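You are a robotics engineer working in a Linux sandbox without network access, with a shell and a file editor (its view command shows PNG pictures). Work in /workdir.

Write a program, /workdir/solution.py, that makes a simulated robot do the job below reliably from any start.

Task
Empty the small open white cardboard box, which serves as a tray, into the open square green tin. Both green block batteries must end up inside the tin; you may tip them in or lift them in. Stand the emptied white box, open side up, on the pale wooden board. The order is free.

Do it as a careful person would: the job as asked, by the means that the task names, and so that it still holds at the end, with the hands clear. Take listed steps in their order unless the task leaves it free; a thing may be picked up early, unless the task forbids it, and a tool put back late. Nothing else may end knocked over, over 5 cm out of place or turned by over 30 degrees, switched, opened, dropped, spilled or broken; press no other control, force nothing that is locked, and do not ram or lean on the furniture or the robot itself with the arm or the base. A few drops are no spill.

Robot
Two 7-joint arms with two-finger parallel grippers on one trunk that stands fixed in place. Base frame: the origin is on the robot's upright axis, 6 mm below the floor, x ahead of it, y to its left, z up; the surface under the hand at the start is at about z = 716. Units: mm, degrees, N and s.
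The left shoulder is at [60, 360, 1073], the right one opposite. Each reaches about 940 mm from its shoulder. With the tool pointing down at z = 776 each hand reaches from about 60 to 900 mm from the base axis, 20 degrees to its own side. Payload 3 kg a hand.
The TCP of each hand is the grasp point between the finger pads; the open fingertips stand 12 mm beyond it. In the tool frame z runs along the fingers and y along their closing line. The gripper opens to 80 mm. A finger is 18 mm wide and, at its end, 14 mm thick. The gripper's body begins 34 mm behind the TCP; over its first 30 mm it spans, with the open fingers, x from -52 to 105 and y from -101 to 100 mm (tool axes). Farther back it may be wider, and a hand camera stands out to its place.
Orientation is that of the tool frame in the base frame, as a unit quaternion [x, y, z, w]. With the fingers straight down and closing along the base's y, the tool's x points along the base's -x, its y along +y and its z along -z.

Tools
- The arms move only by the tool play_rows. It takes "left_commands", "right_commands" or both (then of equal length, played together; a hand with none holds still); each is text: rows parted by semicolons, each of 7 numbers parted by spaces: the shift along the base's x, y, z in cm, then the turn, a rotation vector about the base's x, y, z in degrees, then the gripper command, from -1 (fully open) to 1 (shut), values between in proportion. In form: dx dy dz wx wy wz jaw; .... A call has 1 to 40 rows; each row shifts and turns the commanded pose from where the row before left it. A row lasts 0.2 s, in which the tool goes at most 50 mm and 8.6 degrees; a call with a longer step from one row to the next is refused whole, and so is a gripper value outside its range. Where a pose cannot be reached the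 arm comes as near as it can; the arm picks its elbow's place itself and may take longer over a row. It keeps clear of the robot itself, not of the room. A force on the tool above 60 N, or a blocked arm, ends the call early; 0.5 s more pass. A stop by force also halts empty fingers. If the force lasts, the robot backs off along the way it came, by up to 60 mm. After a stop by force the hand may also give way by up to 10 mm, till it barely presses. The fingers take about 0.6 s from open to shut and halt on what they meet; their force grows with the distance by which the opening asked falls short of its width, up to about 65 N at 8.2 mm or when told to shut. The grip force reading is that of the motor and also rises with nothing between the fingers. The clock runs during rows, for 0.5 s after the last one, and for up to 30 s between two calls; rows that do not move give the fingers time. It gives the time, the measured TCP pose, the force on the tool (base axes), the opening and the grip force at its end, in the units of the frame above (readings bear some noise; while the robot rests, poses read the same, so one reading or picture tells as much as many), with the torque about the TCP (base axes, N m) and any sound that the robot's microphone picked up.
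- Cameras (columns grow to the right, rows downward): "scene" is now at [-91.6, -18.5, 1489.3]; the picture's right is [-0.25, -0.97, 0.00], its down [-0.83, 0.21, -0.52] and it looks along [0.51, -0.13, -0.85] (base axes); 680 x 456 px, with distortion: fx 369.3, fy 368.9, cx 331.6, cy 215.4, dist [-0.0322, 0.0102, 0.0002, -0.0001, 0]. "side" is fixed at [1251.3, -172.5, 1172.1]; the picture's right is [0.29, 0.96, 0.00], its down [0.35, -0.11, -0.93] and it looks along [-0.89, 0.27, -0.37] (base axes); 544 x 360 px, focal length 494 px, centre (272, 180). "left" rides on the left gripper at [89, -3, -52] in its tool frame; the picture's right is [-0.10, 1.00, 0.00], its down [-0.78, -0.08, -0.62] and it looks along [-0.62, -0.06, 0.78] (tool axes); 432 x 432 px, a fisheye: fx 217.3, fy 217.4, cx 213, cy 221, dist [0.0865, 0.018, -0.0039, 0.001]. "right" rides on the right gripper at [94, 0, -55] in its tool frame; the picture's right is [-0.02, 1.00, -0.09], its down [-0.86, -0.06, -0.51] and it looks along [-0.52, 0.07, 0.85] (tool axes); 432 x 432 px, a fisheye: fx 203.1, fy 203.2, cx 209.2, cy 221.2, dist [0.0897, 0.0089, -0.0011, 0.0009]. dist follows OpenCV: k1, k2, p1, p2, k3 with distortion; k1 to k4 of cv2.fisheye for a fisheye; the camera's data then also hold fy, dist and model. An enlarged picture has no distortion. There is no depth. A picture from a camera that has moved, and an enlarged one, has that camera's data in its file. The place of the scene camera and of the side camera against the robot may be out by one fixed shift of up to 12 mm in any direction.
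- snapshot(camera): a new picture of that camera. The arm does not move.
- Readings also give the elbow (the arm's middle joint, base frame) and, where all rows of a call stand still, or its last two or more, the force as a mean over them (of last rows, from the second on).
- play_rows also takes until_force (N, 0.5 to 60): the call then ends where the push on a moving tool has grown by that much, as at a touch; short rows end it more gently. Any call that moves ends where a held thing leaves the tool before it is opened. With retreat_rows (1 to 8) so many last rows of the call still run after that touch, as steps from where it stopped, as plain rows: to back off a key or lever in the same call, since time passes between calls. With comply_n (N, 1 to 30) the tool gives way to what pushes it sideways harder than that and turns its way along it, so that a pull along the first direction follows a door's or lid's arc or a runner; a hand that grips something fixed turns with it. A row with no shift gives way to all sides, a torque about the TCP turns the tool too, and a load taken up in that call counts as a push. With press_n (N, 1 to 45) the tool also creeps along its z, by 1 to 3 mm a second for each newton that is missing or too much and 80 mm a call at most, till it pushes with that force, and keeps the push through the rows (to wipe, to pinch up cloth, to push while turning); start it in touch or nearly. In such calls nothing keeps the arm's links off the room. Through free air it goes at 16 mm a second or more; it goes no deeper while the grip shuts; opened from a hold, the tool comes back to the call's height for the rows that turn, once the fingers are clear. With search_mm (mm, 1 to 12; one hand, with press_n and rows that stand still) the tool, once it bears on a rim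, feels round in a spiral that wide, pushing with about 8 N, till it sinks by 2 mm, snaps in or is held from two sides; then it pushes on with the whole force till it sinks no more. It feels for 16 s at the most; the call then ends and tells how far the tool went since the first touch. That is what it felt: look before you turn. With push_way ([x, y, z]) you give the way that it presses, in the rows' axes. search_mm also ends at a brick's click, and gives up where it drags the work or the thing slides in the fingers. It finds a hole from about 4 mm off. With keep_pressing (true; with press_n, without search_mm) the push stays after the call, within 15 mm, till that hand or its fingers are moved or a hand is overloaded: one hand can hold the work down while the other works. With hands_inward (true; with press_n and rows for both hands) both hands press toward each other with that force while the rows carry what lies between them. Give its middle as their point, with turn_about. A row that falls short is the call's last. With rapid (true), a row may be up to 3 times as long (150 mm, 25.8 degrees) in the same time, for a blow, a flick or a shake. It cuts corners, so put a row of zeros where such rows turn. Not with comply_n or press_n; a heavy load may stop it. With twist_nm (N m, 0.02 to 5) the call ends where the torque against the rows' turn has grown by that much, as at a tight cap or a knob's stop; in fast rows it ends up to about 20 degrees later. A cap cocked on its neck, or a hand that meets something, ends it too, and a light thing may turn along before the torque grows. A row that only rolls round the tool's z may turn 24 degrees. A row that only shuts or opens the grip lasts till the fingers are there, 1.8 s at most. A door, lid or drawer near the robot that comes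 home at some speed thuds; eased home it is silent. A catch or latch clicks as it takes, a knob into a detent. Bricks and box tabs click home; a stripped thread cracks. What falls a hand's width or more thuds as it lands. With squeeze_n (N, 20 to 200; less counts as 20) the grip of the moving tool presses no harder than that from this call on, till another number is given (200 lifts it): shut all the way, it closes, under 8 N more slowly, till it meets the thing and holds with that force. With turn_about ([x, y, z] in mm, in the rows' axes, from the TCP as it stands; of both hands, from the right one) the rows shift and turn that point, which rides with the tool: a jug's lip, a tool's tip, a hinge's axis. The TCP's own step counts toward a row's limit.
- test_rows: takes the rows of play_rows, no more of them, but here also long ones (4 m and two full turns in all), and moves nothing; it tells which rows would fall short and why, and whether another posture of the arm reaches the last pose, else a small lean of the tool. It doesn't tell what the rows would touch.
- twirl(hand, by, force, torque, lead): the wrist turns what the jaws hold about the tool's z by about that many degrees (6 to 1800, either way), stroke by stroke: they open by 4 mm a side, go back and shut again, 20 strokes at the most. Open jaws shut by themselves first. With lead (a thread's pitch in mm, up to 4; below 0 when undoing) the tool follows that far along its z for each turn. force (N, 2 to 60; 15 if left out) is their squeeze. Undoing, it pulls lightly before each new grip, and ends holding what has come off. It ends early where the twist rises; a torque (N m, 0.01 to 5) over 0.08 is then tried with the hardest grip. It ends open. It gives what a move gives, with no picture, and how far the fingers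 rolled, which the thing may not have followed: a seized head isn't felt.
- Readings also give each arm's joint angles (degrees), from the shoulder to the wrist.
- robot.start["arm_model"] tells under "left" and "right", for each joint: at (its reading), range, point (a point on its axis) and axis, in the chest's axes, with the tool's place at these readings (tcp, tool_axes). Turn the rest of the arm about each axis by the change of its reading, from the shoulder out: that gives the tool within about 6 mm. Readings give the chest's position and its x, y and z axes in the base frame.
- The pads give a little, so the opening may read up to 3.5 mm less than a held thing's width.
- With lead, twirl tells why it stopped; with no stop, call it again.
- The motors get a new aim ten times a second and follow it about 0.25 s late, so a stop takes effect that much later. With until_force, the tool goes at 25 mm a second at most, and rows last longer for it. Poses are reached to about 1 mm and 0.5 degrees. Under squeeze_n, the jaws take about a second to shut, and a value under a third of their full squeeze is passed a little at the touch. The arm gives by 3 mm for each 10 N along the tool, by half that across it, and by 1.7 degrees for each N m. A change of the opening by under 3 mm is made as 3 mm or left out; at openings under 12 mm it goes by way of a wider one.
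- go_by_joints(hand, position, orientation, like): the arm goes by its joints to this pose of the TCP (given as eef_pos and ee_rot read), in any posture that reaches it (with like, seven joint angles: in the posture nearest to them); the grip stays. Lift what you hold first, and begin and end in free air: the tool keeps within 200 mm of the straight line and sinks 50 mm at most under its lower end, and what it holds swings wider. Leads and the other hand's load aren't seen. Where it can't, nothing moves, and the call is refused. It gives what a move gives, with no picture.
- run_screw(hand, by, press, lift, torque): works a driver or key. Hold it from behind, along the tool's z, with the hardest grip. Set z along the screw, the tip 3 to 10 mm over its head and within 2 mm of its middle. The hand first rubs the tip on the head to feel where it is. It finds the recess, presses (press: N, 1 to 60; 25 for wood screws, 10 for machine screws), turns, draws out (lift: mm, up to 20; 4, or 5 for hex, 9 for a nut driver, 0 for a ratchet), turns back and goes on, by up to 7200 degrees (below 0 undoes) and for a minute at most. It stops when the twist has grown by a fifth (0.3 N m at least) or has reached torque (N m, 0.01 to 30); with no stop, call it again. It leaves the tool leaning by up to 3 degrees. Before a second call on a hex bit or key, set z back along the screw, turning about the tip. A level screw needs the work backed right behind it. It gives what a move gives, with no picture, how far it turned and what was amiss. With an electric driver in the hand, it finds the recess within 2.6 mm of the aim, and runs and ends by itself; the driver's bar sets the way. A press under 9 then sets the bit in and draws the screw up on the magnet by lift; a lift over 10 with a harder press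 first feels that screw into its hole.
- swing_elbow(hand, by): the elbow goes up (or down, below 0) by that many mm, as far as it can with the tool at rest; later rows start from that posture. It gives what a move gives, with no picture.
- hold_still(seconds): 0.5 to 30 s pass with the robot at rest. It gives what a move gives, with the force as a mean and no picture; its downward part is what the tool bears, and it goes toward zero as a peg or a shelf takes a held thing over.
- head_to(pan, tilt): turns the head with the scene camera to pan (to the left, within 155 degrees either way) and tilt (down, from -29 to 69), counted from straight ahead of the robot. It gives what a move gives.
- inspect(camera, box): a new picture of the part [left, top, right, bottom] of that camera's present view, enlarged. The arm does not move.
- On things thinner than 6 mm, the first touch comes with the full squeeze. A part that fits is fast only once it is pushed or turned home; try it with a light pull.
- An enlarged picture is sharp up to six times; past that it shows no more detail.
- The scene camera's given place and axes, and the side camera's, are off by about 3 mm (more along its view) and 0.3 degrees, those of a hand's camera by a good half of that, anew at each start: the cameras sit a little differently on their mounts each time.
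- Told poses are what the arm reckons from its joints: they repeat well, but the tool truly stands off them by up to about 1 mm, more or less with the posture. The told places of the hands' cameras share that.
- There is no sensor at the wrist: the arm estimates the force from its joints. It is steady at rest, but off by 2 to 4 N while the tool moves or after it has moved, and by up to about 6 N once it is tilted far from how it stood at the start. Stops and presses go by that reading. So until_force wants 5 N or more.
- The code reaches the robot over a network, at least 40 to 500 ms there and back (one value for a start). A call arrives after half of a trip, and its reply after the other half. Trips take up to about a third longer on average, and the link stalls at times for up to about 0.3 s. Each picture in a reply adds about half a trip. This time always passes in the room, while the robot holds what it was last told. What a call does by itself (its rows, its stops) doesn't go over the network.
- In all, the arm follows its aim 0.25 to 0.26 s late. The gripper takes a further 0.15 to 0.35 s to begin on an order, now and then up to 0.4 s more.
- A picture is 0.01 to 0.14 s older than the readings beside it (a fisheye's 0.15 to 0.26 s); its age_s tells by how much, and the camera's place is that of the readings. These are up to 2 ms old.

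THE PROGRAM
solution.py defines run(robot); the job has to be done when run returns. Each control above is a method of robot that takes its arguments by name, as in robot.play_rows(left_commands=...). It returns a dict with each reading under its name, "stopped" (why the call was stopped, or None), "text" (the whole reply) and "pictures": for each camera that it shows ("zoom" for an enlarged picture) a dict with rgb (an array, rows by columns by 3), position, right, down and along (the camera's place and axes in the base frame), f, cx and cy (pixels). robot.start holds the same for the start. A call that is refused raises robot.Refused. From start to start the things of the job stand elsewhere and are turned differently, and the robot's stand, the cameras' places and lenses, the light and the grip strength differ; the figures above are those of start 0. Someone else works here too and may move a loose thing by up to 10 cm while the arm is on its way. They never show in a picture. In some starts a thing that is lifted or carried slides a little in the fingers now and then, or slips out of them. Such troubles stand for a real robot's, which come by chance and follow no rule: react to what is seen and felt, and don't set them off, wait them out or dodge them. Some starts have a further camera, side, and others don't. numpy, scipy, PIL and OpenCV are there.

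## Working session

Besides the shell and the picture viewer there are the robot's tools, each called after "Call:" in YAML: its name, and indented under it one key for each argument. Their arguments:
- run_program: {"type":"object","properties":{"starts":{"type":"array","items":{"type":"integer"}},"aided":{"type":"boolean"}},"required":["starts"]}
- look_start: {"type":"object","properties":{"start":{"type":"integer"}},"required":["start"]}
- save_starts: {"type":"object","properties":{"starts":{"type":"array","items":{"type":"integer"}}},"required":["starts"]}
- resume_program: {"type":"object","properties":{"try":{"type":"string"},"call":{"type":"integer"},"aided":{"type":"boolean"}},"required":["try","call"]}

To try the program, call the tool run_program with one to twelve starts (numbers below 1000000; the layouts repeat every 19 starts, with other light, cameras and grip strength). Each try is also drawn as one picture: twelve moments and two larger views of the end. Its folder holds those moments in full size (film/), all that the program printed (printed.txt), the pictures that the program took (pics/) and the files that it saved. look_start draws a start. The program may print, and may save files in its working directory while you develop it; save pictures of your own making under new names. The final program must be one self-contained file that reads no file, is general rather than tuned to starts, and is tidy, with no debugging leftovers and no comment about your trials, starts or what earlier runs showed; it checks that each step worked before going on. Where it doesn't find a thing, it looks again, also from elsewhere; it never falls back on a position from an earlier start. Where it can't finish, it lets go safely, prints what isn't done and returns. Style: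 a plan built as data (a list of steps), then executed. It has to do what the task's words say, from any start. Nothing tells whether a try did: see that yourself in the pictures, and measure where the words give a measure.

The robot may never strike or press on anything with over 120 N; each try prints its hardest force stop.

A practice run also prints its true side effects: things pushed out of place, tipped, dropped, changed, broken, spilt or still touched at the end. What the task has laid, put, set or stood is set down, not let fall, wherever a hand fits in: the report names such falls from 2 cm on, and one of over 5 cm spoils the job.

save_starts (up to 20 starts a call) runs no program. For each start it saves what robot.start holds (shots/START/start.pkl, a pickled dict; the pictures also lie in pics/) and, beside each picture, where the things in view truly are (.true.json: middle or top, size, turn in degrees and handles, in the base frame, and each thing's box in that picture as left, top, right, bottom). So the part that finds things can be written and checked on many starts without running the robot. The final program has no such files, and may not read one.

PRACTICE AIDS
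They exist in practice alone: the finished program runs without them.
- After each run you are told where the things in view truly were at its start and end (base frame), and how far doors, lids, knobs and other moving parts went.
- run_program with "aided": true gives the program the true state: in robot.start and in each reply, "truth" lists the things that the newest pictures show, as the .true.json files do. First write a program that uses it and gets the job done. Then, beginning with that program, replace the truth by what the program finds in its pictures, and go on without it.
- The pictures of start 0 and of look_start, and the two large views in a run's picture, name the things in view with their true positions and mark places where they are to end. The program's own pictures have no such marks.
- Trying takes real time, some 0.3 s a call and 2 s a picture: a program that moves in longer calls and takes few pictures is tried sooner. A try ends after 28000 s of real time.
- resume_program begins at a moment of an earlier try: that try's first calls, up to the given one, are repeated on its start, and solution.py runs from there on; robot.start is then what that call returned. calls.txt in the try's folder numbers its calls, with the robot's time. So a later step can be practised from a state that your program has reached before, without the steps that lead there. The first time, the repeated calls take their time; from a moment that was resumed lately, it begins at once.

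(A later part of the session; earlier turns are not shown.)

```bash
cd /workdir && cat parts/a_head.py parts/b_geom.py parts/c_view.py parts/d_find.py
```

```text
"""Empty the white box into the green tin and stand the box on the wooden board."""
import itertools
from dataclasses import dataclass, replace
from functools import cached_property, partial
from typing import Callable

import cv2
import numpy as np
from scipy.optimize import least_squares
from scipy.spatial.transform import Rotation


# ---------------------------------------------------------------- frames (mm, degrees)

UP = np.array([0.0, 0.0, 1.0])
FINGERS_DOWN = np.diag([-1.0, 1.0, -1.0, 1.0])
inverse = np.linalg.inv
norm = np.linalg.norm


def frame(origin=(0, 0, 0), roll=0.0, pitch=0.0, yaw=0.0):
    pose = np.eye(4)
    pose[:3, :3] = Rotation.from_euler("xyz", [roll, pitch, yaw], degrees=True).as_matrix()
    pose[:3, 3] = origin
    return pose


def raised(pose, by):
    return frame(UP * by) @ pose


def at_height(pose, z):
    return raised(pose, z - pose[2, 3])


def apply(pose, points):
    return np.asarray(points, float) @ pose[:3, :3].T + pose[:3, 3]


def heading(vector):
    return np.degrees(np.arctan2(vector[1], vector[0]))


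def direction(angle):
    return np.array([np.cos(np.radians(angle)), np.sin(np.radians(angle)), 0.0])


def wrap(angle, period=360.0):
    return (angle + period / 2) % period - period / 2


def turn_between(start, end):
    return Rotation.from_matrix(end[:3, :3] @ start[:3, :3].T).as_rotvec(degrees=True)


def level_grid(centre, half, step):
    """Points of a level square around centre; rows run along y, columns along x."""
    ticks = np.arange(-half, half + step / 2, step)
    x, y = np.meshgrid(ticks, ticks)
    return np.dstack([x, y, np.zeros_like(x)]) + centre


# ---------------------------------------------------------------- pictures

FISHEYE_LIMIT = np.radians(57)


def project(camera, points):
    """Pixel columns and rows of base-frame points, and their angles from the camera's axis."""
    local = (points - camera["position"]) @ np.array([camera["right"], camera["down"], camera["along"]]).T
    radius = np.hypot(local[..., 0], local[..., 1]) + 1e-9
    angle = np.arctan2(radius, local[..., 2])
    if camera.get("model") == "fisheye":
        ideal, terms = angle, camera["dist"]
    else:
        ideal, terms = np.tan(np.minimum(angle, 1.3)), camera.get("dist", ())[:2]
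    scale = ideal * np.polyval([*terms[::-1], 1.0], ideal ** 2) / radius
    return (camera["cx"] + camera["f"] * scale * local[..., 0],
            camera["cy"] + camera.get("fy", camera["f"]) * scale * local[..., 1], angle)


def carried(camera, motion):
    """A camera's data after a rigid motion."""
    axes = {axis: motion[:3, :3] @ camera[axis] for axis in ("right", "down", "along")}
    return {**camera, **axes, "position": apply(motion, camera["position"])}


def ramp(value, zero_at, one_at):
    return np.clip((value - zero_at) / (one_at - zero_at), 0, 1)


class View:
    """A white-balanced picture that can be read at points of the base frame."""

    def __init__(self, picture, hand=None, opening=0.0):
        self.camera, self.hand, self.opening = picture, hand, opening
        self.eye = np.asarray(picture["position"])
        self.rims = []
        self.clear = np.ones(picture["rgb"].shape[:2], np.uint8)
        rgb = cv2.GaussianBlur(picture["rgb"].astype(np.float32), (0, 0), 0.8)
        grey = rgb.mean(axis=2)
        self.dark = -np.log(grey + 25)
        rgb = cv2.GaussianBlur(rgb, (0, 0), 0.7) + 6
        red, green, blue = (rgb / self.white(rgb, grey)).transpose(2, 0, 1)
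        self.green = green - np.maximum(red, blue)
        self.wood = np.clip(np.log(red / blue), 0.1, 0.45)

    @staticmethod
    def white(rgb, grey):
        """The commonest colour among the light pixels."""
        light = rgb[grey >= 0.6 * np.percentile(grey, 90)][::7]
        tint = np.log(light[:, [1]] / light[:, [0, 2]])
        near = np.ones(len(light), bool)
        for _ in range(3):
            distance = norm(tint - np.median(tint[near], axis=0), axis=1)
            near = distance <= np.percentile(distance, 40)
        return np.median(light[near], axis=0)

    def hide(self, points):
        """Leave out the part of the picture that a convex thing with these points covers."""
        pixels = np.column_stack(project(self.camera, points)[:2]).astype(np.int32)
        hull = cv2.convexHull(pixels)
        cv2.fillConvexPoly(self.clear, hull, 0)
        cv2.polylines(self.clear, [hull], True, 0, 9)

    def read(self, layer, points):
        """The layer's values at the points, and which of the points are in view."""
        columns, rows, angle = project(self.camera, points)
        maps = [a.reshape(-1, a.shape[-1]).astype(np.float32) for a in (columns, rows)]
        values = cv2.remap(getattr(self, layer), *maps, cv2.INTER_LINEAR, borderMode=cv2.BORDER_REPLICATE)
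        seen = (cv2.remap(self.clear, *maps, cv2.INTER_NEAREST).reshape(angle.shape) > 0) & (angle < FISHEYE_LIMIT)
        return values.reshape(angle.shape), seen & ~self.behind_hand(points) & ~self.behind_walls(points)

    def behind_hand(self, points):
        """Which points the camera's own gripper hides."""
        if self.hand is None:
            return np.zeros(points.shape[:-1], bool)
        eye = apply(inverse(self.hand), self.eye)
        ray = (points - self.eye) @ self.hand[:3, :3]
        travel = (eye[0] - 10) / np.maximum(-ray[..., 0], 1e-6)
        aside = np.abs(eye[1] + travel * ray[..., 1]) - self.opening / 2
        ahead = eye[2] + travel * ray[..., 2]
        fingers = (ahead < 15) & (aside > -4 - self.opening / 8) & (aside < 31 - 13 * ramp(ahead, -20, 0))
        return fingers | (ahead < -26)

    def behind_walls(self, points):
        """Which points the walls under the known rims hide."""
        hidden = np.zeros(points.shape[:-1], bool)
        for rim in self.rims:
            share = np.minimum((self.eye[2] - rim.z) / (self.eye[2] - points[..., 2:]), 1)
            hidden |= (rim.outside_by(points) > 0) != (rim.outside_by(self.eye + share * (points - self.eye)) > 0)
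        return hidden


# ---------------------------------------------------------------- finding things

@dataclass(frozen=True)
class Kind:
    """How a thing's top looks: the ranges of its measures and the picture layer that shows its edge.

    Across a solid's edge that layer rises inward. A container's walls hang from its rim toward the
    spot under the camera, so across a rim it rises that way.
    """
    name: str
    length: tuple
    width: tuple
    height: tuple
    layer: str
    contrast: float
    corner: float
    wall: float = 0.0

    @property
    def hollow(self):
        return self.wall > 0


BOX = Kind("box", (108, 152), (66, 94), (52, 98), "dark", 0.10, 5, wall=2.5)
TIN = Kind("tin", (108, 170), (108, 170), (40, 66), "dark", 0.25, 16, wall=1.0)
BOARD = Kind("board", (135, 190), (100, 145), (15, 26), "wood", 0.10, 5)
THIN, WIDE, TALL = (14, 21), (22, 32), (39, 53)
STANDING = Kind("battery", WIDE, THIN, TALL, "green", 0.04, 3)
FLAT = Kind("battery", TALL, WIDE, THIN, "green", 0.04, 3)
ON_EDGE = Kind("battery", TALL, THIN, WIDE, "green", 0.04, 3)
TABLE = None    # stands for the table where a battery's container is asked for
FLOOR = 3.0     # the thickness of a container's floor

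OUTWARD = np.array([[1.0, 0, 0], [0, 1.0, 0], [-1.0, 0, 0], [0, -1.0, 0]])


@dataclass(eq=False)
class Top:
    """The rim of a container or the top face of a solid; x runs along its length."""
    kind: Kind
    pose: np.ndarray
    size: np.ndarray
    score: float = 0.0

    @property
    def centre(self):
        return self.pose[:3, 3]

    @property
    def z(self):
        return self.pose[2, 3]

    @property
    def yaw(self):
        return heading(self.pose[:3, 0])

    @property
    def tilt(self):
        return np.degrees(np.arccos(min(self.pose[2, 2], 1.0)))

    def outside_by(self, points):
        """How far the points lie outside the outline, seen from above; negative inside."""
        return (np.abs(apply(inverse(self.pose), points)[..., :2]) - self.size / 2).max(axis=-1)

    def outline(self, count=14):
        """Points along each of the four sides, short of the corners."""
        half = np.append(self.size / 2, 0)
        along = np.roll(OUTWARD, 1, axis=0) * (half - self.kind.corner)
        return apply(self.pose, (OUTWARD * half)[:, None] + along[:, None] * np.linspace(-1, 1, count)[:, None])


def table_height(views, centre, lowest, highest):
    """The height of the level plane on which the views agree best."""
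    def agreement(z):
        grid = level_grid([*centre[:2], z], 350, 4)
        details = []
        for view in views:
            values, seen = view.read("dark", grid)
            details.append(np.tanh(5 * (values - cv2.GaussianBlur(values, (0, 0), 4))) * seen)
        return sum((a * b).sum() for a, b in itertools.combinations(details, 2))
    rough = max(np.arange(lowest, highest, 6), key=agreement)
    return max(rough + np.arange(-5, 5.1, 0.5), key=agreement)


def edge_field(views, kind, grid):
    """Edges over a level grid as complex slopes, strong where all views show them.

    A rim's slope changes its sign from view to view, so it is squared.
    """
    total, count = 0, 0
    for view in views:
        values, seen = view.read(kind.layer, grid)
        slope = (cv2.Sobel(values, cv2.CV_32F, 1, 0) + 1j * cv2.Sobel(values, cv2.CV_32F, 0, 1)) / 4
        slope /= np.hypot(np.abs(slope), kind.contrast)
        if kind.hollow:
            to_eye = (view.eye - grid) @ [1, 1j, 0]
            slope *= slope * ((slope * to_eye.conj()).real > -20 * np.abs(slope))
        total, count = total + slope * seen, count + seen
    return total / np.maximum(count, min(len(views), 2))


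def facing_edges(edges, sign, gaps, span, step):
    """For each gap and cell, the product of the strengths of straight edges to its left and right."""
    lines = cv2.blur(edges, (1, int(span / step) | 1))
    left, right = np.maximum(lines, 0), np.maximum(sign * lines, 0)
    halves = np.arange(round(gaps[0] / 2 / step), round(gaps[1] / 2 / step) + 1)
    return np.array([np.roll(left, half, 1) * np.roll(right, -half, 1) for half in halves]), 2 * step * halves


def rectangles(views, kind, centre, half, step):
    """Likely places of a kind's top within half mm of centre, a point of the ground that it stands on."""
    found = []
    for height in np.arange(kind.height[0] + step / 2, kind.height[1], 1.5 * step):
        middle = centre + UP * height
        edges = edge_field(views, kind, level_grid(middle, half, step))
        hub = (len(edges) - 1) / 2
        for yaw in range(0, 90 if kind.length == kind.width else 180, 5):
            turned = edges * np.exp(-1j * np.radians(yaw) * (2 if kind.hollow else 1))
            turned = cv2.warpAffine(np.dstack([turned.real, turned.imag]).astype(np.float32),
                                    cv2.getRotationMatrix2D((hub, hub), yaw, 1), edges.shape)
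            across, sign = (-turned[..., 0], 1) if kind.hollow else (turned[..., 1], -1)
            ends, lengths = facing_edges(turned[..., 0], sign, kind.length, kind.width[0] - kind.corner, step)
            sides, widths = facing_edges(across.T, sign, kind.width, kind.length[0] - kind.corner, step)
            score = (ends.max(axis=0) * sides.max(axis=0).T) ** 0.25
            for row, column in np.argwhere((score == cv2.dilate(score, np.ones((15, 15)))) & (score > 0.2)):
                pose = frame(middle, yaw=yaw) @ frame((step * (column - hub), step * (row - hub), 0))
                size = lengths[ends[:, row, column].argmax()], widths[sides[:, column, row].argmax()]
                found.append(Top(kind, pose, np.array(size, float), score[row, column]))
    return apart(found)


def apart(tops):
    """The tops by falling score, without those that lie on a better one."""
    kept = []
    for top in sorted(tops, key=lambda top: -top.score):
        if all(norm((top.centre - other.centre)[:2]) > 0.7 * other.size.min() for other in kept):
            kept.append(top)
    return kept


def edge_points(view, top, reach):
    """The points of the top's plane, up to reach mm from its outline, where the view shows its edge.

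    Also gives the edges' strengths from 0 to 1, and how far inside the outer outline they belong.
    """
    kind, outline = top.kind, top.outline()
    outward = (OUTWARD @ top.pose[:3, :3].T)[:, None]
    from_outside = kind.hollow & (((view.eye - outline) * outward).sum(axis=2) > 12)
    offsets = np.arange(-reach - 1, reach + 1.1, 0.25)
    inset = np.where(from_outside, 0, kind.wall)
    points = outline[:, :, None] + outward[:, :, None] * (offsets - inset[..., None])[..., None]
    readings = [view.read(kind.layer, points + shift * np.roll(outward, 1, axis=0)[:, None]) for shift in (-1, 0, 1)]
    values, seen = np.mean(readings, axis=0)
    rise = (values[..., 8:] - values[..., :-8] + values[..., 6:-2] - values[..., 2:-6]) / 1.5
    rise = np.maximum(rise * np.where(from_outside, 1, -1)[..., None], 0)
    best = (np.sqrt(rise) * (1 - 0.5 * (offsets[4:-4] / reach) ** 2)).argmax(axis=2)
    side, spot = np.indices(best.shape)
    strength = rise[side, spot, best] / np.hypot(rise[side, spot, best], kind.contrast)
    return points[side, spot, best + 4], np.where(seen.min(axis=2) == 1, strength, np.nan), inset


def fit(views, top, free="x y z yaw length width", reaches=(7, 4, 2.5)):
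    """Adjust the named measures of a top to the edges in the views; its score is the share that fits."""
    names = free.split()

    def changed(start, values):
        by = dict.fromkeys("x y z roll pitch yaw length width".split(), 0.0) | dict(zip(names, values))
        pose = start.pose @ frame((by["x"], by["y"], by["z"]), by["roll"], by["pitch"], by["yaw"])
        return replace(start, pose=pose, size=start.size + (by["length"], by["width"]))

    def misses(values):
        trial = changed(top, values)
        eye, point = apply(inverse(trial.pose), eyes), apply(inverse(trial.pose), points)
        hit = eye + (point - eye) * eye[..., 2:] / (eye - point)[..., 2:]
        return (hit * OUTWARD[:, None]).sum(axis=-1) + insets - np.tile(trial.size / 2, 2)[:, None]

    eyes = np.array([view.eye for view in views])[:, None, None]
    for reach in reaches:
        points, strengths, insets = map(np.array, zip(*(edge_points(view, top, reach) for view in views)))
        weights = np.nan_to_num(strengths)
        values = least_squares(lambda values: np.append(misses(values) * weights, 0.05 * values),
                               np.zeros(len(names)), loss="cauchy", f_scale=reach / 6).x
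        fitting = weights * (np.abs(misses(values)) < 1.5)
        top = changed(top, values)
    return replace(top, score=fitting.sum() / max(np.isfinite(strengths).sum(), 0.4 * fitting.size))


def battery_tops(views, centre, half, step):
    """Likely tops of batteries, however they lie, on the ground around centre."""
    return apart([top for kind in (STANDING, FLAT, ON_EDGE) for top in rectangles(views, kind, centre, half, step)])
```

```bash
cd /workdir && cat parts/e_arm.py parts/f_scene.py
```

```text
# ---------------------------------------------------------------- arms

WIDE_OPEN = 80.0
WRIST_BEHIND_TCP = 207.0
WRIST_OFFSET = 88.0
ARM_LENGTH = 719.0
LOOK_LEAN = 18.0        # at this lean the free part of the hand camera's view is centred below it
TOUCH_N = 10.0          # clear of the drift of the force estimate


class Trouble(Exception):
    """A step did not work; the scene has to be looked at again."""


class Arm:
    def __init__(self, rig, name):
        self.rig, self.name = rig, name
        self.side = 1.0 if name == "left" else -1.0
        start = rig.robot.start
        self.shoulder = np.add(start["chest position"], start["arm_model"][name]["point"][0])
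        self.mounted_camera = carried(start["pictures"][name], inverse(self.pose))
        self.jaws = WIDE_OPEN

    def reading(self, what):
        return self.rig.readings[f"{self.name}_{what}"]

    @property
    def opening(self):
        return self.reading("opening")

    @property
    def pose(self):
        pose = frame(self.reading("eef_pos"))
        pose[:3, :3] = Rotation.from_quat(self.reading("ee_rot")).as_matrix()
        return pose

    def attitude(self, pose):
        """The tool's yaw, unwound to suit the last joint, and its lean as a rotation vector."""
        lean, _ = Rotation.align_vectors([pose[:3, 2]], [-UP])
        yaw = heading(lean.inv().apply(-pose[:3, 0]))
        middle = self.middle_yaw(pose[:3, 3])
        return middle + wrap(yaw - middle), lean.as_rotvec(degrees=True)

    def middle_yaw(self, point):
        """The tool's yaw over this point with the last joint in the middle of its range."""
        return heading(point - self.shoulder) - 45 * self.side

    def spare_reach(self, pose):
        axis = pose[:3, 2]
        span = pose[:3, 3] - WRIST_BEHIND_TCP * axis - self.shoulder
        along = span @ axis
        return ARM_LENGTH - np.hypot(along, norm(span - along * axis) - WRIST_OFFSET)

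    def spare_twist(self, pose):
        return 155 - abs(wrap(heading(pose[:3, 1]) - 90 - self.middle_yaw(pose[:3, 3])))

    def between(self, start, end, step, turn):
        """Poses that lead from start to end, at most step mm and about turn degrees apart."""
        (yaw0, lean0), (yaw1, lean1) = self.attitude(start), self.attitude(end)
        shift = end[:3, 3] - start[:3, 3]
        angle = abs(yaw1 - yaw0) + norm(lean1 - lean0)
        count = max(1, int(np.ceil(max(norm(shift) / step, angle / turn))))
        for share in np.arange(1, count + 1) / count:
            pose = frame(start[:3, 3] + share * shift)
            pose[:3, :3] = Rotation.from_rotvec(lean0 + share * (lean1 - lean0), degrees=True).as_matrix()
            yield pose @ frame(yaw=yaw0 + share * (yaw1 - yaw0)) @ FINGERS_DOWN

    def rows(self, waypoints, step, turn):
        poses = [self.pose]
        for waypoint in waypoints:
            poses += list(self.between(poses[-1], waypoint, step, turn))
        jaw = 1 - 2 * self.jaws / WIDE_OPEN
        return [" ".join(f"{value:.4f}" for value in (*(b[:3, 3] - a[:3, 3]) / 10, *turn_between(a, b), jaw))
                for a, b in zip(poses, poses[1:])]

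    def can_follow(self, waypoints):
        try:
            reply = self.rig.robot.test_rows(**{f"{self.name}_commands": ";".join(self.rows(waypoints, 200, 40))})
        except self.rig.robot.Refused:
            return False
        return "every row is in reach" in reply["text"]

    def play(self, waypoints, jaws=None, step=40.0, turn=8.0, **options):
        """Go through the waypoints; returns why the arm stopped early, or None."""
        if jaws is not None:
            self.jaws = min(jaws, WIDE_OPEN)
        rows = self.rows(waypoints, step, turn)
        for first in range(0, len(rows), 40):
            commands = {f"{self.name}_commands": ";".join(rows[first:first + 40])}
            stopped = self.rig.call("play_rows", **commands, **options)["stopped"]
            if stopped:
                return stopped.split(";")[0]
        return None

    def move(self, *waypoints, **options):
        stopped = self.play(waypoints, **options)
        if stopped:
            raise Trouble(stopped)
        goal = waypoints[-1]
        if norm(self.pose[:3, 3] - goal[:3, 3]) > 6 or norm(turn_between(self.pose, goal)) > 4:
            raise Trouble(f"the {self.name} hand fell short of its pose")

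    def set_jaws(self, opening):
        self.play([self.pose] * 2, jaws=opening)

    def viewing_poses(self, eyes):
        """Tool poses, all turned alike, that put the hand camera at the eyes, looking down."""
        outward = heading(np.mean(eyes, axis=0) - self.shoulder)
        present = self.attitude(self.pose)[0]
        below_camera = frame(pitch=LOOK_LEAN) @ FINGERS_DOWN @ frame(-self.mounted_camera["position"])
        yaws = sorted(outward - self.side * np.arange(100, 181, 10), key=lambda yaw: abs(yaw - present))
        choices = [[frame(eye, yaw=yaw) @ below_camera for eye in eyes] for yaw in yaws]
        return max(choices, key=lambda poses: min(25, *map(self.spare_reach, poses)))

    def snapshot(self):
        return View(self.rig.call("snapshot", camera=self.name)["pictures"][self.name], self.pose, self.opening)

    def zoom(self, centre, radius):
        """An enlarged view of a level disc."""
        camera = carried(self.mounted_camera, self.pose)
        pixels = np.array(project(camera, np.array([centre + radius * direction(a) for a in range(0, 360, 30)]))[:2])
        limits = np.array(camera["rgb"].shape[1::-1])
        low = np.clip(pixels.min(axis=1), 0, limits - 40)
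        high = np.clip(pixels.max(axis=1), low + 40, limits)
        reply = self.rig.call("inspect", camera=self.name, box=[int(value) for value in (*low, *high)])
        return View(reply["pictures"]["zoom"], self.pose, self.opening)


class Rig:
    """The robot and its latest readings."""

    def __init__(self, robot):
        self.robot, self.readings = robot, dict(robot.start)
        self.left, self.right = Arm(self, "left"), Arm(self, "right")

    def call(self, control, **arguments):
        try:
            reply = getattr(self.robot, control)(**arguments)
        except self.robot.Refused as refusal:
            raise Trouble(f"{control} was refused: {refusal}") from None
        self.readings.update(reply)
        return reply


# ---------------------------------------------------------------- what is where

WORK_AREA = np.array([630.0, 0.0, 0.0])     # the middle of what the hands reach ahead of the robot


class Scene:
    """What has been seen of the things, and the looking that keeps it up to date."""

    def __init__(self, arm):
        self.arm = arm
        self.survey_z = (arm.rig.left.pose[2, 3] + arm.rig.right.pose[2, 3]) / 2 + 70
        self.table = None
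        self.box_height = None
        self.tops = {}
        self.batteries = {BOX: [], TIN: [], TABLE: []}
        self.just_measured = None
        self.surveys = self.looks = 0

    box = property(lambda self: self.tops[BOX])
    tin = property(lambda self: self.tops[TIN])
    board = property(lambda self: self.tops[BOARD])

    def holder(self, point):
        """The kind of container that a point lies in, or TABLE."""
        return next((kind for kind in (BOX, TIN) if kind in self.tops and self.tops[kind].outside_by(point) < 0), TABLE)

    def floor(self, holder):
        return FLOOR * (holder is not TABLE) + (self.box.z - self.box_height if holder is BOX else self.table)

    def on_floor(self, point, holder=TABLE):
        return np.array([point[0], point[1], self.floor(holder)])

    def box_is_on_board(self):
        box, board = self.box, self.board
        LOG("onboard", board.outside_by(box.outline()).max(), box.z - self.box_height - board.z)
        return bool(box.tilt < 4 and board.outside_by(box.outline()).max() < 5
                    and abs(box.z - self.box_height - board.z) < 10)

    def headroom(self, points, margin, without=()):
        """How far the points can sink till one meets the table or a known thing, widened by margin."""
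        ground = np.full(len(points), self.table)
        for top in itertools.chain(self.tops.values(), *self.batteries.values()):
            if top not in without:
                outside = top.outside_by(points)
                height = top.z - (points[:, :2] - top.centre[:2]) @ top.pose[:2, 2] / top.pose[2, 2]
                if top.kind.hollow:
                    height = np.where(outside < -top.kind.wall - margin, self.floor(top.kind), height)
                ground = np.where(outside < margin, np.maximum(ground, height), ground)
        return (points[:, 2] - ground).min()

    def views_from(self, eyes, take):
        views = []
        for pose in self.arm.viewing_poses(eyes):
            stopped = self.arm.play([pose, pose], jaws=WIDE_OPEN)
            if stopped:
                raise Trouble(stopped)
            views.append(take())
        return views

    def survey(self):
        """Wide views of the table, from other places each time."""
        turn, radius = 40 * self.surveys, 210 if self.surveys % 2 else 170
        self.surveys += 1
        eyes = [WORK_AREA + UP * self.survey_z + radius * direction(turn + angle) * (0.9, 1.1, 0)
                for angle in (135, 45, -45, -135)]
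        views = [view for eye in eyes for view in self.views_from([eye], self.arm.snapshot)]
        if self.table is None:
            self.table = table_height(views, WORK_AREA, self.survey_z - 560, self.survey_z - 240)
        return views

    def close_ups(self, centre, radius):
        """Three enlarged views from around above centre, from other places each time."""
        self.looks += 1
        middle = self.on_floor(centre) + UP * max(260, centre[2] - self.table + 200)
        eyes = [middle + 62 * direction(50 * self.looks + angle) for angle in (0, 120, 240)]
        return self.views_from(eyes, lambda: self.arm.zoom(centre, radius))

    def with_walls(self, views, but=None):
        """The views, told which known walls may hide things."""
        for view in views:
            view.rims = [top for kind, top in self.tops.items() if kind.hollow and kind is not but]
        return views

    def candidates(self, views, kind, centre, half, step):
        """Likely places of a thing, best first. Parts of the tin can pass for the box, so they rank lower."""
        def rank(top):
            return top.score - 0.25 * (kind is BOX and self.tin.outside_by(top.centre) < 15)
        tops = rectangles(self.with_walls(views, but=kind), kind, self.on_floor(centre), half, step)
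        return sorted(tops, key=rank, reverse=True)

    def find(self, *kinds):
        """Survey the table and measure the things of these kinds."""
        views = self.survey()
        for kind in kinds:
            if not any(map(self.measure, self.candidates(views, kind, WORK_AREA, 450, 3)[:3])):
                raise Trouble(f"the {kind.name} was not found")

    def look_at(self, kind):
        """Bring a thing's place up to date, and search for it if it has left that place."""
        if self.just_measured is not kind and not self.measure(self.tops[kind]):
            self.find(kind)

    def measure(self, guess):
        """Measure a thing and note the batteries in it; False if it is not near the guess."""
        kind, radius = guess.kind, norm(guess.size) / 2 + 20
        views = self.close_ups(guess.centre, radius)
        tops = [self.fitted(views, rough) for rough in self.candidates(views, kind, guess.centre, radius + 20, 2)[:1]]
        LOG("measure", kind.name, *tops)
        if not (tops and self.plausible(tops[0])):
            return False
        top = self.tops[kind] = tops[0]
        self.just_measured = kind
        if kind is BOX and self.box_height is None:
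            self.box_height = top.z - self.table
        if kind.hollow:
            self.note_batteries(views, kind, top.centre, radius)
        return True

    def fitted(self, views, rough):
        """A thing's size is measured once. Only the box can come to stand askew."""
        if rough.kind not in self.tops:
            return fit(views, rough)
        level = fit(views, replace(rough, size=self.tops[rough.kind].size), "x y z yaw", (10, 7, 4, 2.5))
        askew = fit(views, level, "x y z roll pitch yaw", (12, 9, 7, 4, 2.5))
        return askew if rough.kind is BOX and askew.tilt > 4 and askew.score > level.score else level

    def plausible(self, top):
        measures = zip((*top.size, top.z - self.table), (top.kind.length, top.kind.width, top.kind.height))
        return top.score > 0.6 and all(low - 6 < value < high + 6 for value, (low, high) in measures)

    def note_batteries(self, views, holder, centre, half):
        """Find the batteries near centre one by one, each time leaving out what the last one covers."""
        found = self.batteries[holder] = []
        ground = self.on_floor(centre, holder)
        for _ in range(2):
            tops = battery_tops(self.with_walls(views), ground, half, 1.5)
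            rough = next((top for top in tops if self.holder(top.centre) is holder), None)
            LOG("batteries", *["%.2f%s" % (top.score, fit(views, top, reaches=(3, 2))) for top in [rough] if top and top.score > 0.25])
            if rough is None or rough.score < (0.58 if holder is TABLE else 0.45):
                break
            found.append(fit(views, rough, reaches=(3, 2)))
            for view in views:
                view.hide(apply(found[-1].pose, solid(found[-1], found[-1].z - ground[2])))

    def find_strays(self):
        """Search the table around the box and the tin for a fallen battery."""
        views = self.with_walls(self.survey())
        way = np.linspace(self.box.centre, self.tin.centre, 9)
        guesses = [top for top in battery_tops(views, self.on_floor(way[4]), 380, 2.5)
                   if self.holder(top.centre) is TABLE and norm((way - top.centre)[:, :2], axis=1).min() < 300]
        LOG("strays", *guesses[:4])
        for guess in guesses[:3]:
            self.note_batteries(self.close_ups(guess.centre, 70), TABLE, guess.centre, 60)
            if self.batteries[TABLE]:
                return self.batteries[TABLE]
        raise Trouble("a battery is missing")
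```

```bash
cd /workdir && cat parts/g_plan.py
```

```text
# ---------------------------------------------------------------- grips and routes

FINGERTIP = 12.0        # beyond the TCP
SNUG = 6.0              # play between the jaws while they slide down along a thing
CARRY_CLEARANCE = 24.0  # leaves room for a load that slides in the fingers
HOVER_HEIGHT = 110.0
LOW_THINGS = 25.0       # the height allowed for whatever else lies on the table


def block(low, high, step=4.0):
    """Points on the faces of a cuboid."""
    axes = [np.linspace(a, b, int(np.ceil((b - a) / step)) + 1) for a, b in zip(low, high)]
    points = np.stack(np.meshgrid(*axes), axis=-1).reshape(-1, 3)
    return points[((points == low) | (points == high)).any(axis=1)]


def solid(top, height):
    """Points on a thing, in the frame of its top."""
    return block((*-top.size / 2, -height), (*top.size / 2, 0))


HAND_BODY = np.vstack([block((-21, -101, -80), (21, 101, -34), 5), block((-52, -17, -83), (-21, 17, -44), 5),
                       block((21, -24, -83), (112, 24, -47), 5), block((-50, -50, -260), (50, 50, -105), 12)])


def hand_outline(opening):
    """Points on the gripper in the tool frame."""
    aside = np.linspace(0, 26.5, 20)
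    ahead = np.where(aside <= 14, FINGERTIP, np.interp(aside, (14, 26.5), (-7, -23)))
    fingers = [np.column_stack([np.full(20, x), side * (opening / 2 + aside), ahead])
               for x in np.linspace(-9, 9, 7) for side in (-1, 1)]
    return np.vstack([HAND_BODY, *fingers])


@dataclass
class Grip:
    thing: Top
    height: float       # of the thing
    pose: np.ndarray    # of the tool when the jaws close
    width: float        # of what lies between the jaws
    play: float         # between the jaws while their tips pass the thing's top
    merit: float

    @property
    def offset(self):
        """The tool's pose in the frame of the thing's top."""
        return inverse(self.thing.pose) @ self.pose

    @property
    def hover(self):
        """The pose from which the tool comes straight down, with the fingers above both containers."""
        return at_height(self.pose, self.thing.z - self.height + HOVER_HEIGHT)

    @property
    def entry(self):
        """The pose in which the fingertips have just passed the thing's top."""
        return raised(self.pose, FINGERTIP / 2 - self.offset[2, 3])

    @cached_property
    def load(self):
        """Points on the held thing in the tool frame."""
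        return apply(inverse(self.offset), solid(self.thing, self.height))


def ease(arm, pose):
    """Zero for a pose well within the arm's range with the camera on the far side, as for looking; else less."""
    camera_side = pose[:3, 0] @ direction(heading(pose[:3, 3] - arm.shoulder) + 45 * arm.side)
    return (0.5 * min(arm.spare_reach(pose) - 12, 0) + 0.3 * min(arm.spare_twist(pose) - 20, 0)
            + 4 * min(camera_side, 0))


def best_first(options):
    return sorted(options, key=lambda option: -option.merit)


def battery_grips(scene, battery):
    """Grips on a battery that keep the hand off everything else, best first."""
    height = battery.z - scene.floor(scene.holder(battery.centre))
    grips = []
    for turn, lean in itertools.product((0, 90, 180, 270), range(-30, 31, 5)):
        width = battery.size[0 if turn % 180 else 1]
        at_top = battery.pose @ frame(yaw=turn) @ frame(pitch=lean) @ FINGERS_DOWN

        def room(play, margin):
            return scene.headroom(apply(at_top, hand_outline(width + play)), margin, without=[battery])

        depth = min(room(SNUG, 1) - 2, 7)
        play = next((play for play in (14, 11, 8) if room(play, 2) > -6), None)
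        if play and depth > -5:
            pose = raised(at_top, -depth)
            merit = depth + play - 0.1 * abs(lean - 15) - 0.1 * width + ease(scene.arm, pose)
            grips.append(Grip(battery, height, pose, width, play, merit))
    return best_first(grips)


def wall_grip(scene, turn, along, flip, lean):
    """A pinch on one wall of the box, at a share of its length from its middle; None if there is no room."""
    box = scene.box
    length, width = box.size[::-1] if turn % 180 else box.size
    on_rim = box.pose @ frame(yaw=turn) @ frame((along * length, (box.kind.wall - width) / 2, 0), yaw=flip)
    at_top = on_rim @ frame(pitch=lean) @ FINGERS_DOWN
    for play in (18, 11):
        depth = min(scene.headroom(apply(at_top, hand_outline(box.kind.wall + play)), 2, without=[box]) - 3,
                    scene.headroom(apply(at_top, HAND_BODY), 4) - 5, 12)
        if depth > (8 if play > 11 else -3):
            pose = raised(at_top, -depth)
            merit = (depth + 0.2 * play - 0.1 * abs(lean - LOOK_LEAN) - 0.2 * norm(on_rim[:3, 3] - box.centre)
                     - 10 * abs(along) + ease(scene.arm, pose))
            return Grip(box, scene.box_height, pose, box.kind.wall, play, merit)
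    return None


def box_grips(scene):
    choices = itertools.product((0, 90, 180, 270), (0, -0.25, 0.25), (0, 180), range(-30, 31, 10))
    return best_first(filter(None, (wall_grip(scene, *choice) for choice in choices)))


def place_in_tin(scene, grip):
    """The tool pose that sets a held battery lowest into the tin, with the most room around it."""
    tin = scene.tin
    points = np.vstack([hand_outline(grip.width + grip.play), grip.load])
    points = points[points[:, 2] > -90]
    best, best_merit = None, -np.inf
    for x, y, turn in itertools.product((-0.17, 0, 0.17), (-0.17, 0, 0.17), range(-90, 91, 15)):
        spot = scene.on_floor(apply(tin.pose, (*tin.size * (x, y), 0)), TIN) + UP * grip.height
        pose = frame(spot, yaw=grip.thing.yaw + turn) @ grip.offset
        lifts = [-scene.headroom(apply(pose, points), margin, without=[grip.thing]) for margin in (4, 8, 12)]
        merit = -lifts[0] - 0.3 * sum(lifts) - 0.02 * abs(turn) + 3 * bool(x or y) + ease(scene.arm, pose)
        if merit > best_merit:
            best, best_merit = raised(pose, lifts[0]), merit
    return best


def place_on_board(scene, grip):
    """The tool pose that stands the held box in the middle of the board, lengthwise."""
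    poses = [raised(scene.board.pose, grip.height) @ frame(yaw=turn) @ grip.offset for turn in (0, 180)]
    return max(poses, key=lambda pose: ease(scene.arm, pose) - 0.02 * norm(turn_between(grip.pose, pose)))


def route(scene, grip, start, goal, first=(), then=()):
    """Waypoints from above start to above goal, as low as is safe; None if the arm can't go there.

    The box goes round the far side of the tin where that lets it stay lower.
    """
    arm, load = scene.arm, grip.load
    moving = [grip.thing, *(scene.batteries[BOX] if grip.thing.kind is BOX else [])]
    straight = list(arm.between(start, goal, norm(goal[:3, 3] - start[:3, 3]) / 9.5 + 0.1, 360))
    aside = direction(heading(goal[:3, 3] - start[:3, 3]) + 90)
    aside *= np.sign(aside @ goal[:3, 3])
    routes = []
    for detour in range(0, 201 if grip.thing.kind is BOX else 1, 25):
        corners = [start, *(frame(detour * aside) @ pose for pose in straight[::7] if detour), goal]
        poses = [start, *(pose for a, b in zip(corners, corners[1:]) for pose in arm.between(a, b, 15, 15))]
        height = CARRY_CLEARANCE + max(pose[2, 3] - scene.headroom(apply(pose, load), 6, moving) for pose in poses)
        height = max(height, scene.table + LOW_THINGS + CARRY_CLEARANCE + grip.height + grip.offset[2, 3])
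        routes.append((height + 0.05 * detour, [at_height(pose, height) for pose in corners]))
    routes.sort(key=lambda option: option[0])
    return next((waypoints for _, waypoints in routes
                 if min(map(arm.spare_reach, waypoints)) > -25 and arm.can_follow([*first, start, *waypoints, goal, *then])), None)


def pour_grips(scene):
    """Pinches toward one end of a long wall, with the hand leaning out over that end."""
    choices = itertools.product((0, 180), (-1, 1), (0, 180), (20, 30, 40))
    grips = [wall_grip(scene, turn, 0.27 * end, flip, lean * end * (-1 if flip else 1))
             for turn, end, flip, lean in choices]
    return best_first(filter(None, grips))


class Pour:
    """Tipping the held box into the tin, over the end away from the grip."""

    def __init__(self, scene, grip, spot):
        self.scene, self.grip, self.spot = scene, grip, spot
        lip = frame(yaw=0 if grip.offset[0, 3] < 0 else 180) @ frame((grip.thing.size[0] / 2, 0, 0))
        self.tool_from_lip = inverse(lip) @ grip.offset
        fall = spot[2, 3] + self.lift(110) - scene.floor(TIN)
        landing = apply(spot, [(20 + fall / 2, side * (grip.thing.size[1] / 2 - 5), 0) for side in (-1, 1)])
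        self.merit = (-fall - 3 * max(scene.tin.outside_by(landing).max() + 15, 0)
                      + ease(scene.arm, self.pose(0, 80)) + ease(scene.arm, self.pose(130, 0)))

    def pose(self, angle, lift):
        """The tool pose with the box tipped by angle and its lip that far above the tin's rim."""
        return raised(self.spot, lift) @ frame(pitch=angle) @ self.tool_from_lip

    def lift(self, angle):
        """The least lift that keeps box and hand clear of everything."""
        points = apply(self.pose(angle, 0), np.vstack([HAND_BODY, self.grip.load]))
        return 9 - self.scene.headroom(points, 7, without=[self.scene.box, *self.scene.batteries[BOX]])

    @cached_property
    def tilting(self):
        """From upright to on end, above the tin."""
        return [self.pose(angle, max(self.lift(angle) + 12, 12)) for angle in (0, 15, 30, 45, 60, 75, 90)]

    @cached_property
    def emptying(self):
        """Down into the tin, on till everything has slid out, and up again."""
        low = [self.pose(angle, max(self.lift(angle + change) for change in (-5, 0, 5))) for angle in (93, 105, 118, 130)]
        return [*low, self.pose(130, max(self.lift(130), 25))]


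def pours(scene, grip):
    """The best pour for each direction, best first."""
    def best_toward(yaw):
        spots = [frame(scene.tin.centre, yaw=yaw) @ frame((*shift, 0)) for shift in itertools.product((-20, -8, 4, 14), (0, -12, 12))]
        return best_first(Pour(scene, grip, spot) for spot in spots)[0]
    return best_first(map(best_toward, scene.tin.yaw + np.arange(0, 360, 15)))
```

```bash
cd /workdir && cat parts/h_job.py; cat devparts/slips.py devparts/log.py
```

```text
# ---------------------------------------------------------------- the job

class Job:
    """The left arm does the work; the right one only lends its camera."""

    def __init__(self, robot):
        rig = Rig(robot)
        self.arm, self.watcher = rig.left, rig.right
        self.home = self.arm.pose
        self.scene = Scene(self.arm)
        self.grip = None
        self.misses = 0
        self.doubted = []

    def holding(self):
        return self.grip is not None and self.arm.opening > 0.3 * self.grip.width

    def confirm(self, top, tolerance):
        """Make sure that a thing is still in its place. A place that held good after a doubt is trusted."""
        arms = [self.arm, self.watcher] if top.kind is BOARD else [self.arm]
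        views = [arm.zoom(top.centre, norm(top.size) / 2 + 25) for arm in arms]
        for view in views if self.grip else []:
            view.hide(apply(self.arm.pose, self.grip.load))
        for view in views[1:]:
            view.hide(apply(self.arm.pose, HAND_BODY))
        now = fit(views, top, "x y yaw")
        LOG("now", now, now.centre - top.centre)
        moved = now.score < 0.45 or norm(now.centre - top.centre) > tolerance
        if moved and all(norm(place - top.centre) > 10 for place in self.doubted):
            self.doubted.append(top.centre)
            raise Trouble(f"the {top.kind.name} seems to have moved")

    def pick_up(self, grip):
        arm, scene, name = self.arm, self.scene, grip.thing.kind.name
        scene.just_measured = None
        self.misses += 1
        arm.move(grip.hover, jaws=grip.width + grip.play)
        self.confirm(scene.box if scene.holder(grip.thing.centre) is BOX else grip.thing, 6)
        if arm.play([grip.entry], step=4, until_force=TOUCH_N):
            raise Trouble(f"the fingers met something above the {name}")
        if grip.thing.kind is not BOX:
            arm.set_jaws(grip.width + SNUG)
        if arm.play([grip.pose], step=2, until_force=TOUCH_N):
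            LOG("touch", arm.pose[2, 3] - grip.pose[2, 3])
            arm.play([raised(arm.pose, 1.5)])
        arm.set_jaws(0)
        self.grip = replace(grip, pose=arm.pose)
        LOG("gripped", arm.opening, grip.width, grip.play, grip.offset[:3, 3], *arm.attitude(grip.pose), arm.spare_reach(grip.pose))
        if not self.holding() or arm.opening > grip.width + 4:
            self.release()
            raise Trouble(f"the jaws missed the {name}")
        self.misses = 0

    def carry(self, waypoints, step=25, turn=7):
        self.arm.move(*waypoints, step=step, turn=turn)
        if not self.holding():
            raise Trouble(f"the {self.grip.thing.kind.name} slipped out")

    def set_down(self, pose):
        """Lower the load till it touches, and let go if that is about where it should."""
        self.arm.play([raised(pose, -12)], step=3, until_force=TOUCH_N)
        LOG("set", self.arm.pose[2, 3] - pose[2, 3], str(self.arm.rig.readings["stopped"])[30:60])
        if self.holding() and self.arm.pose[2, 3] > pose[2, 3] + CARRY_CLEARANCE + 4:
            raise Trouble(f"the {self.grip.thing.kind.name} met something on its way down")
        self.release()

    def release(self):
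        self.grip = None
        self.arm.set_jaws(max(self.arm.opening + 11, 16))
        self.rise()

    def rise(self):
        if self.scene.table is not None and self.arm.pose[2, 3] < self.scene.table + 135:
            self.arm.play([at_height(self.arm.pose, self.scene.table + 140)], step=20)

    def let_go(self):
        """Put back what the hand still holds, and lift the hand clear."""
        if self.holding():
            self.arm.play(route(self.scene, self.grip, self.arm.pose, self.grip.pose) or [], step=25)
            self.arm.play([at_height(self.arm.pose, self.grip.pose[2, 3] - 12)], step=3, until_force=TOUCH_N)
            self.release()
        self.grip = None
        self.rise()

    def deliver(self, target, place):
        """Carry the load to its place on or in the target, and set it down."""
        scene, grip = self.scene, self.grip
        goal = place(scene, grip)
        waypoints = route(scene, grip, self.arm.pose, goal)
        if not waypoints:
            raise Trouble(f"the {target.name} is out of reach")
        LOG("route", *[pose[:3, 3].round() for pose in waypoints])
        self.carry(waypoints)
        self.confirm(scene.tops[target], 10)
        self.set_down(goal)
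        if grip.thing.kind is BOX:
            scene.tops[BOX] = replace(scene.box, pose=goal @ inverse(grip.offset))

    def transfer(self, grips, target, place):
        """Move a thing by the best grip that the arm can carry through; False if there is none.

        After a miss, other grips get their turn.
        """
        skipped = 3 * max(self.misses - 1, 0)
        for grip in (grips[skipped:] + grips[:skipped])[:8]:
            if route(self.scene, grip, grip.pose, place(self.scene, grip), first=[grip.hover]):
                self.pick_up(grip)
                self.deliver(target, place)
                return True
        return False

    def lift_in(self, batteries):
        grips = best_first(grip for battery in batteries for grip in battery_grips(self.scene, battery))
        return self.transfer(grips, TIN, place_in_tin)

    def tip_in(self):
        """Tip the box out into the tin and stand it on the board; False if the arm can't."""
        scene = self.scene
        for pour in best_first(pour for grip in pour_grips(scene)[:4] for pour in pours(scene, grip)[:12]):
            grip = pour.grip
            waypoints = route(scene, grip, grip.pose, pour.tilting[0], first=[grip.hover], then=pour.emptying)
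            if waypoints:
                LOG("pour", heading(pour.spot[:3, 0]), pour.spot[:3, 3] - scene.tin.centre, pour.merit, pour.lift(110))
                self.pick_up(grip)
                self.carry(waypoints)
                self.carry(pour.tilting, turn=4)
                self.carry(pour.emptying, step=5, turn=1.2)
                self.carry(pour.tilting[::-1])
                self.deliver(BOARD, place_on_board)
                return True
        return False

    def box_to_board(self):
        return self.transfer(box_grips(self.scene), BOARD, place_on_board)

    def make_room(self):
        """Draw the right arm back to where its camera overlooks the work."""
        place = frame(self.watcher.shoulder + (230, -110, 0), yaw=45) @ frame(pitch=-20) @ FINGERS_DOWN
        self.watcher.move(at_height(place, self.scene.survey_z + 60))
        LOG("parked", self.watcher.reading("elbow"), self.watcher.reading("joint angles"), self.watcher.pose[:3, 3])

    def find_things(self):
        self.scene.find(BOARD, TIN, BOX)

    def fill_tin(self, count):
        """Lift a battery in. Tip in one that can't be gripped; move the box if it is too far or in the way."""
        scene = self.scene
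        if len(scene.batteries[TIN]) >= count:
            return
        scene.look_at(BOX)
        inside = scene.batteries[BOX]
        stubborn = bool(inside) and self.misses >= 3
        if not stubborn and self.lift_in(inside or scene.find_strays()):
            return
        on_board = scene.board.outside_by(scene.box.centre) < 0
        if inside and (on_board or stubborn or inside[0].kind is not STANDING) and self.tip_in():
            return
        if on_board or not self.box_to_board():
            raise Trouble("no battery can be taken")

    def tin_holds(self, count):
        self.scene.batteries[TABLE] = []
        self.scene.look_at(TIN)
        return len(self.scene.batteries[TIN]) >= count

    def stand_box(self):
        self.scene.look_at(BOX)
        if not self.scene.box_is_on_board() and not self.box_to_board():
            raise Trouble("the box can't be taken")

    def box_stands(self):
        self.scene.look_at(BOX)
        self.scene.look_at(BOARD)
        return self.scene.box_is_on_board() and not self.scene.batteries[BOX]

    def withdraw(self):
        self.arm.move(self.home)


# ---------------------------------------------------------------- the plan

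@dataclass
class Step:
    goal: str
    act: Callable
    check: Callable = None      # without one, the step has worked if it met no trouble
    tries: int = 3


PLAN = [
    Step("make room for the left arm", Job.make_room),
    Step("find the box, the tin and the board", Job.find_things),
    Step("put the first battery into the tin", partial(Job.fill_tin, count=1), partial(Job.tin_holds, count=1), 10),
    Step("put the second battery into the tin", partial(Job.fill_tin, count=2), partial(Job.tin_holds, count=2), 10),
    Step("stand the empty box on the board", Job.stand_box, Job.box_stands, 8),
    Step("take the hand away", Job.withdraw),
]


def attempt(job, action):
    """Whether the action succeeds. After trouble the hand is left empty and clear."""
    try:
        return action(job) is not False
    except Trouble as trouble:
        print(f"trouble: {trouble}")
        LOG("TROUBLE", trouble)
        job.let_go()
        return False


def achieve(job, step):
    for _ in range(step.tries):
        worked = attempt(job, step.act)
        if attempt(job, step.check) if step.check else worked:
            return True
    return False


def run(robot):
    job = Job(robot)
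    for index, step in enumerate(PLAN):
        if not achieve(job, step):
            print("not done: " + "; ".join(left.goal for left in PLAN[index:]))
            return
        print(f"done: {step.goal}")


# ---- development only: the jaws are opened on purpose to exercise the recovery code
_rng = None
_left = {}
def PRELUDE(robot):
    global _rng
    _rng = np.random.default_rng(int(robot.start["pictures"]["left"]["rgb"].sum()))
    _left.update(SLIPS)
_carry = Job.carry
def _slipping(self, waypoints, step=25, turn=7):
    arm, kind = self.arm, self.grip.thing.kind
    in_box = kind is not BOX and self.scene.holder(self.grip.thing.centre) is BOX
    if in_box and _left.get("topple") and (self.scene.batteries[TIN] or _rng.random() < 0.4):
        _left["topple"] -= 1
        p = self.scene.box.centre + UP * 36 + _rng.uniform(-8, 8) * direction(_rng.uniform(0, 360))
        up = raised(arm.pose, 75)
        side = _rng.random() < 0.7
        tilt = frame(p, yaw=self.scene.box.yaw) @ frame(roll=side * _rng.choice([-14, 14]), pitch=(not side) * 33) @ frame(yaw=_rng.uniform(-25, 25) - self.scene.box.yaw) @ frame(-up[:3, 3]) @ up
        if side: tilt = frame(p) @ frame(yaw=0) @ frame(-p) @ tilt
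        arm.play([up, raised(tilt, 25), tilt], step=20); arm.set_jaws(40); arm.play([raised(arm.pose, 50)]); arm.set_jaws(0)
        raise Trouble("TEST topple")
    if _left.get(kind.name) and turn == 7 and len(waypoints) <= 4 and not (kind is BOX and self.scene.batteries[BOX]) and (kind is BOX or _rng.random() < 0.7):
        _left[kind.name] -= 1
        shut = arm.rows(waypoints, step, turn); arm.jaws = self.grip.width + 12; wide = arm.rows(waypoints, step, turn)
        k = int(_rng.integers(1, max(2, len(shut) - 4)))
        arm.rig.call("play_rows", left_commands=";".join((shut[:k] + wide[k:k + 4])[:40])); arm.play([raised(arm.pose, 40)]); arm.set_jaws(0)
        raise Trouble("TEST slip of the " + kind.name)
    _carry(self, waypoints, step, turn)
Job.carry = _slipping


# ---- development only
import pickle, time
np.set_printoptions(suppress=True, linewidth=200, precision=1)
_log = open("log.txt", "w")
_kept = []
_names = {STANDING: "S", FLAT: "F", ON_EDGE: "E"}
Top.__repr__ = lambda t: "<%s %s y%.0f t%.0f %s %.2f>" % (_names.get(t.kind, t.kind.name), np.round(t.centre).astype(int), t.yaw, t.tilt, np.round(t.size).astype(int), t.score)
def LOG(*a):
    print("%.0f" % time.process_time(), *[("%.2f" % x if isinstance(x, (float, np.floating)) else x) for x in a], file=_log, flush=True)
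_view_init = View.__init__
def _keep(self, picture, hand=None, opening=0.0):
    _view_init(self, picture, hand, opening); _kept.append((picture, hand, opening)); print("[%d]" % (len(_kept) - 1), end="", file=_log)
View.__init__ = _keep
_run = run
def PRELUDE(robot): pass
def run(robot):
    try:
        PRELUDE(robot)
        _run(robot)
    finally:
        pickle.dump(_kept, open("views.pkl", "wb")); _log.flush()
_print = print
def print(*a, **k):
    if k or not str(a[0]).startswith("done"): _print(*a, **k)
```

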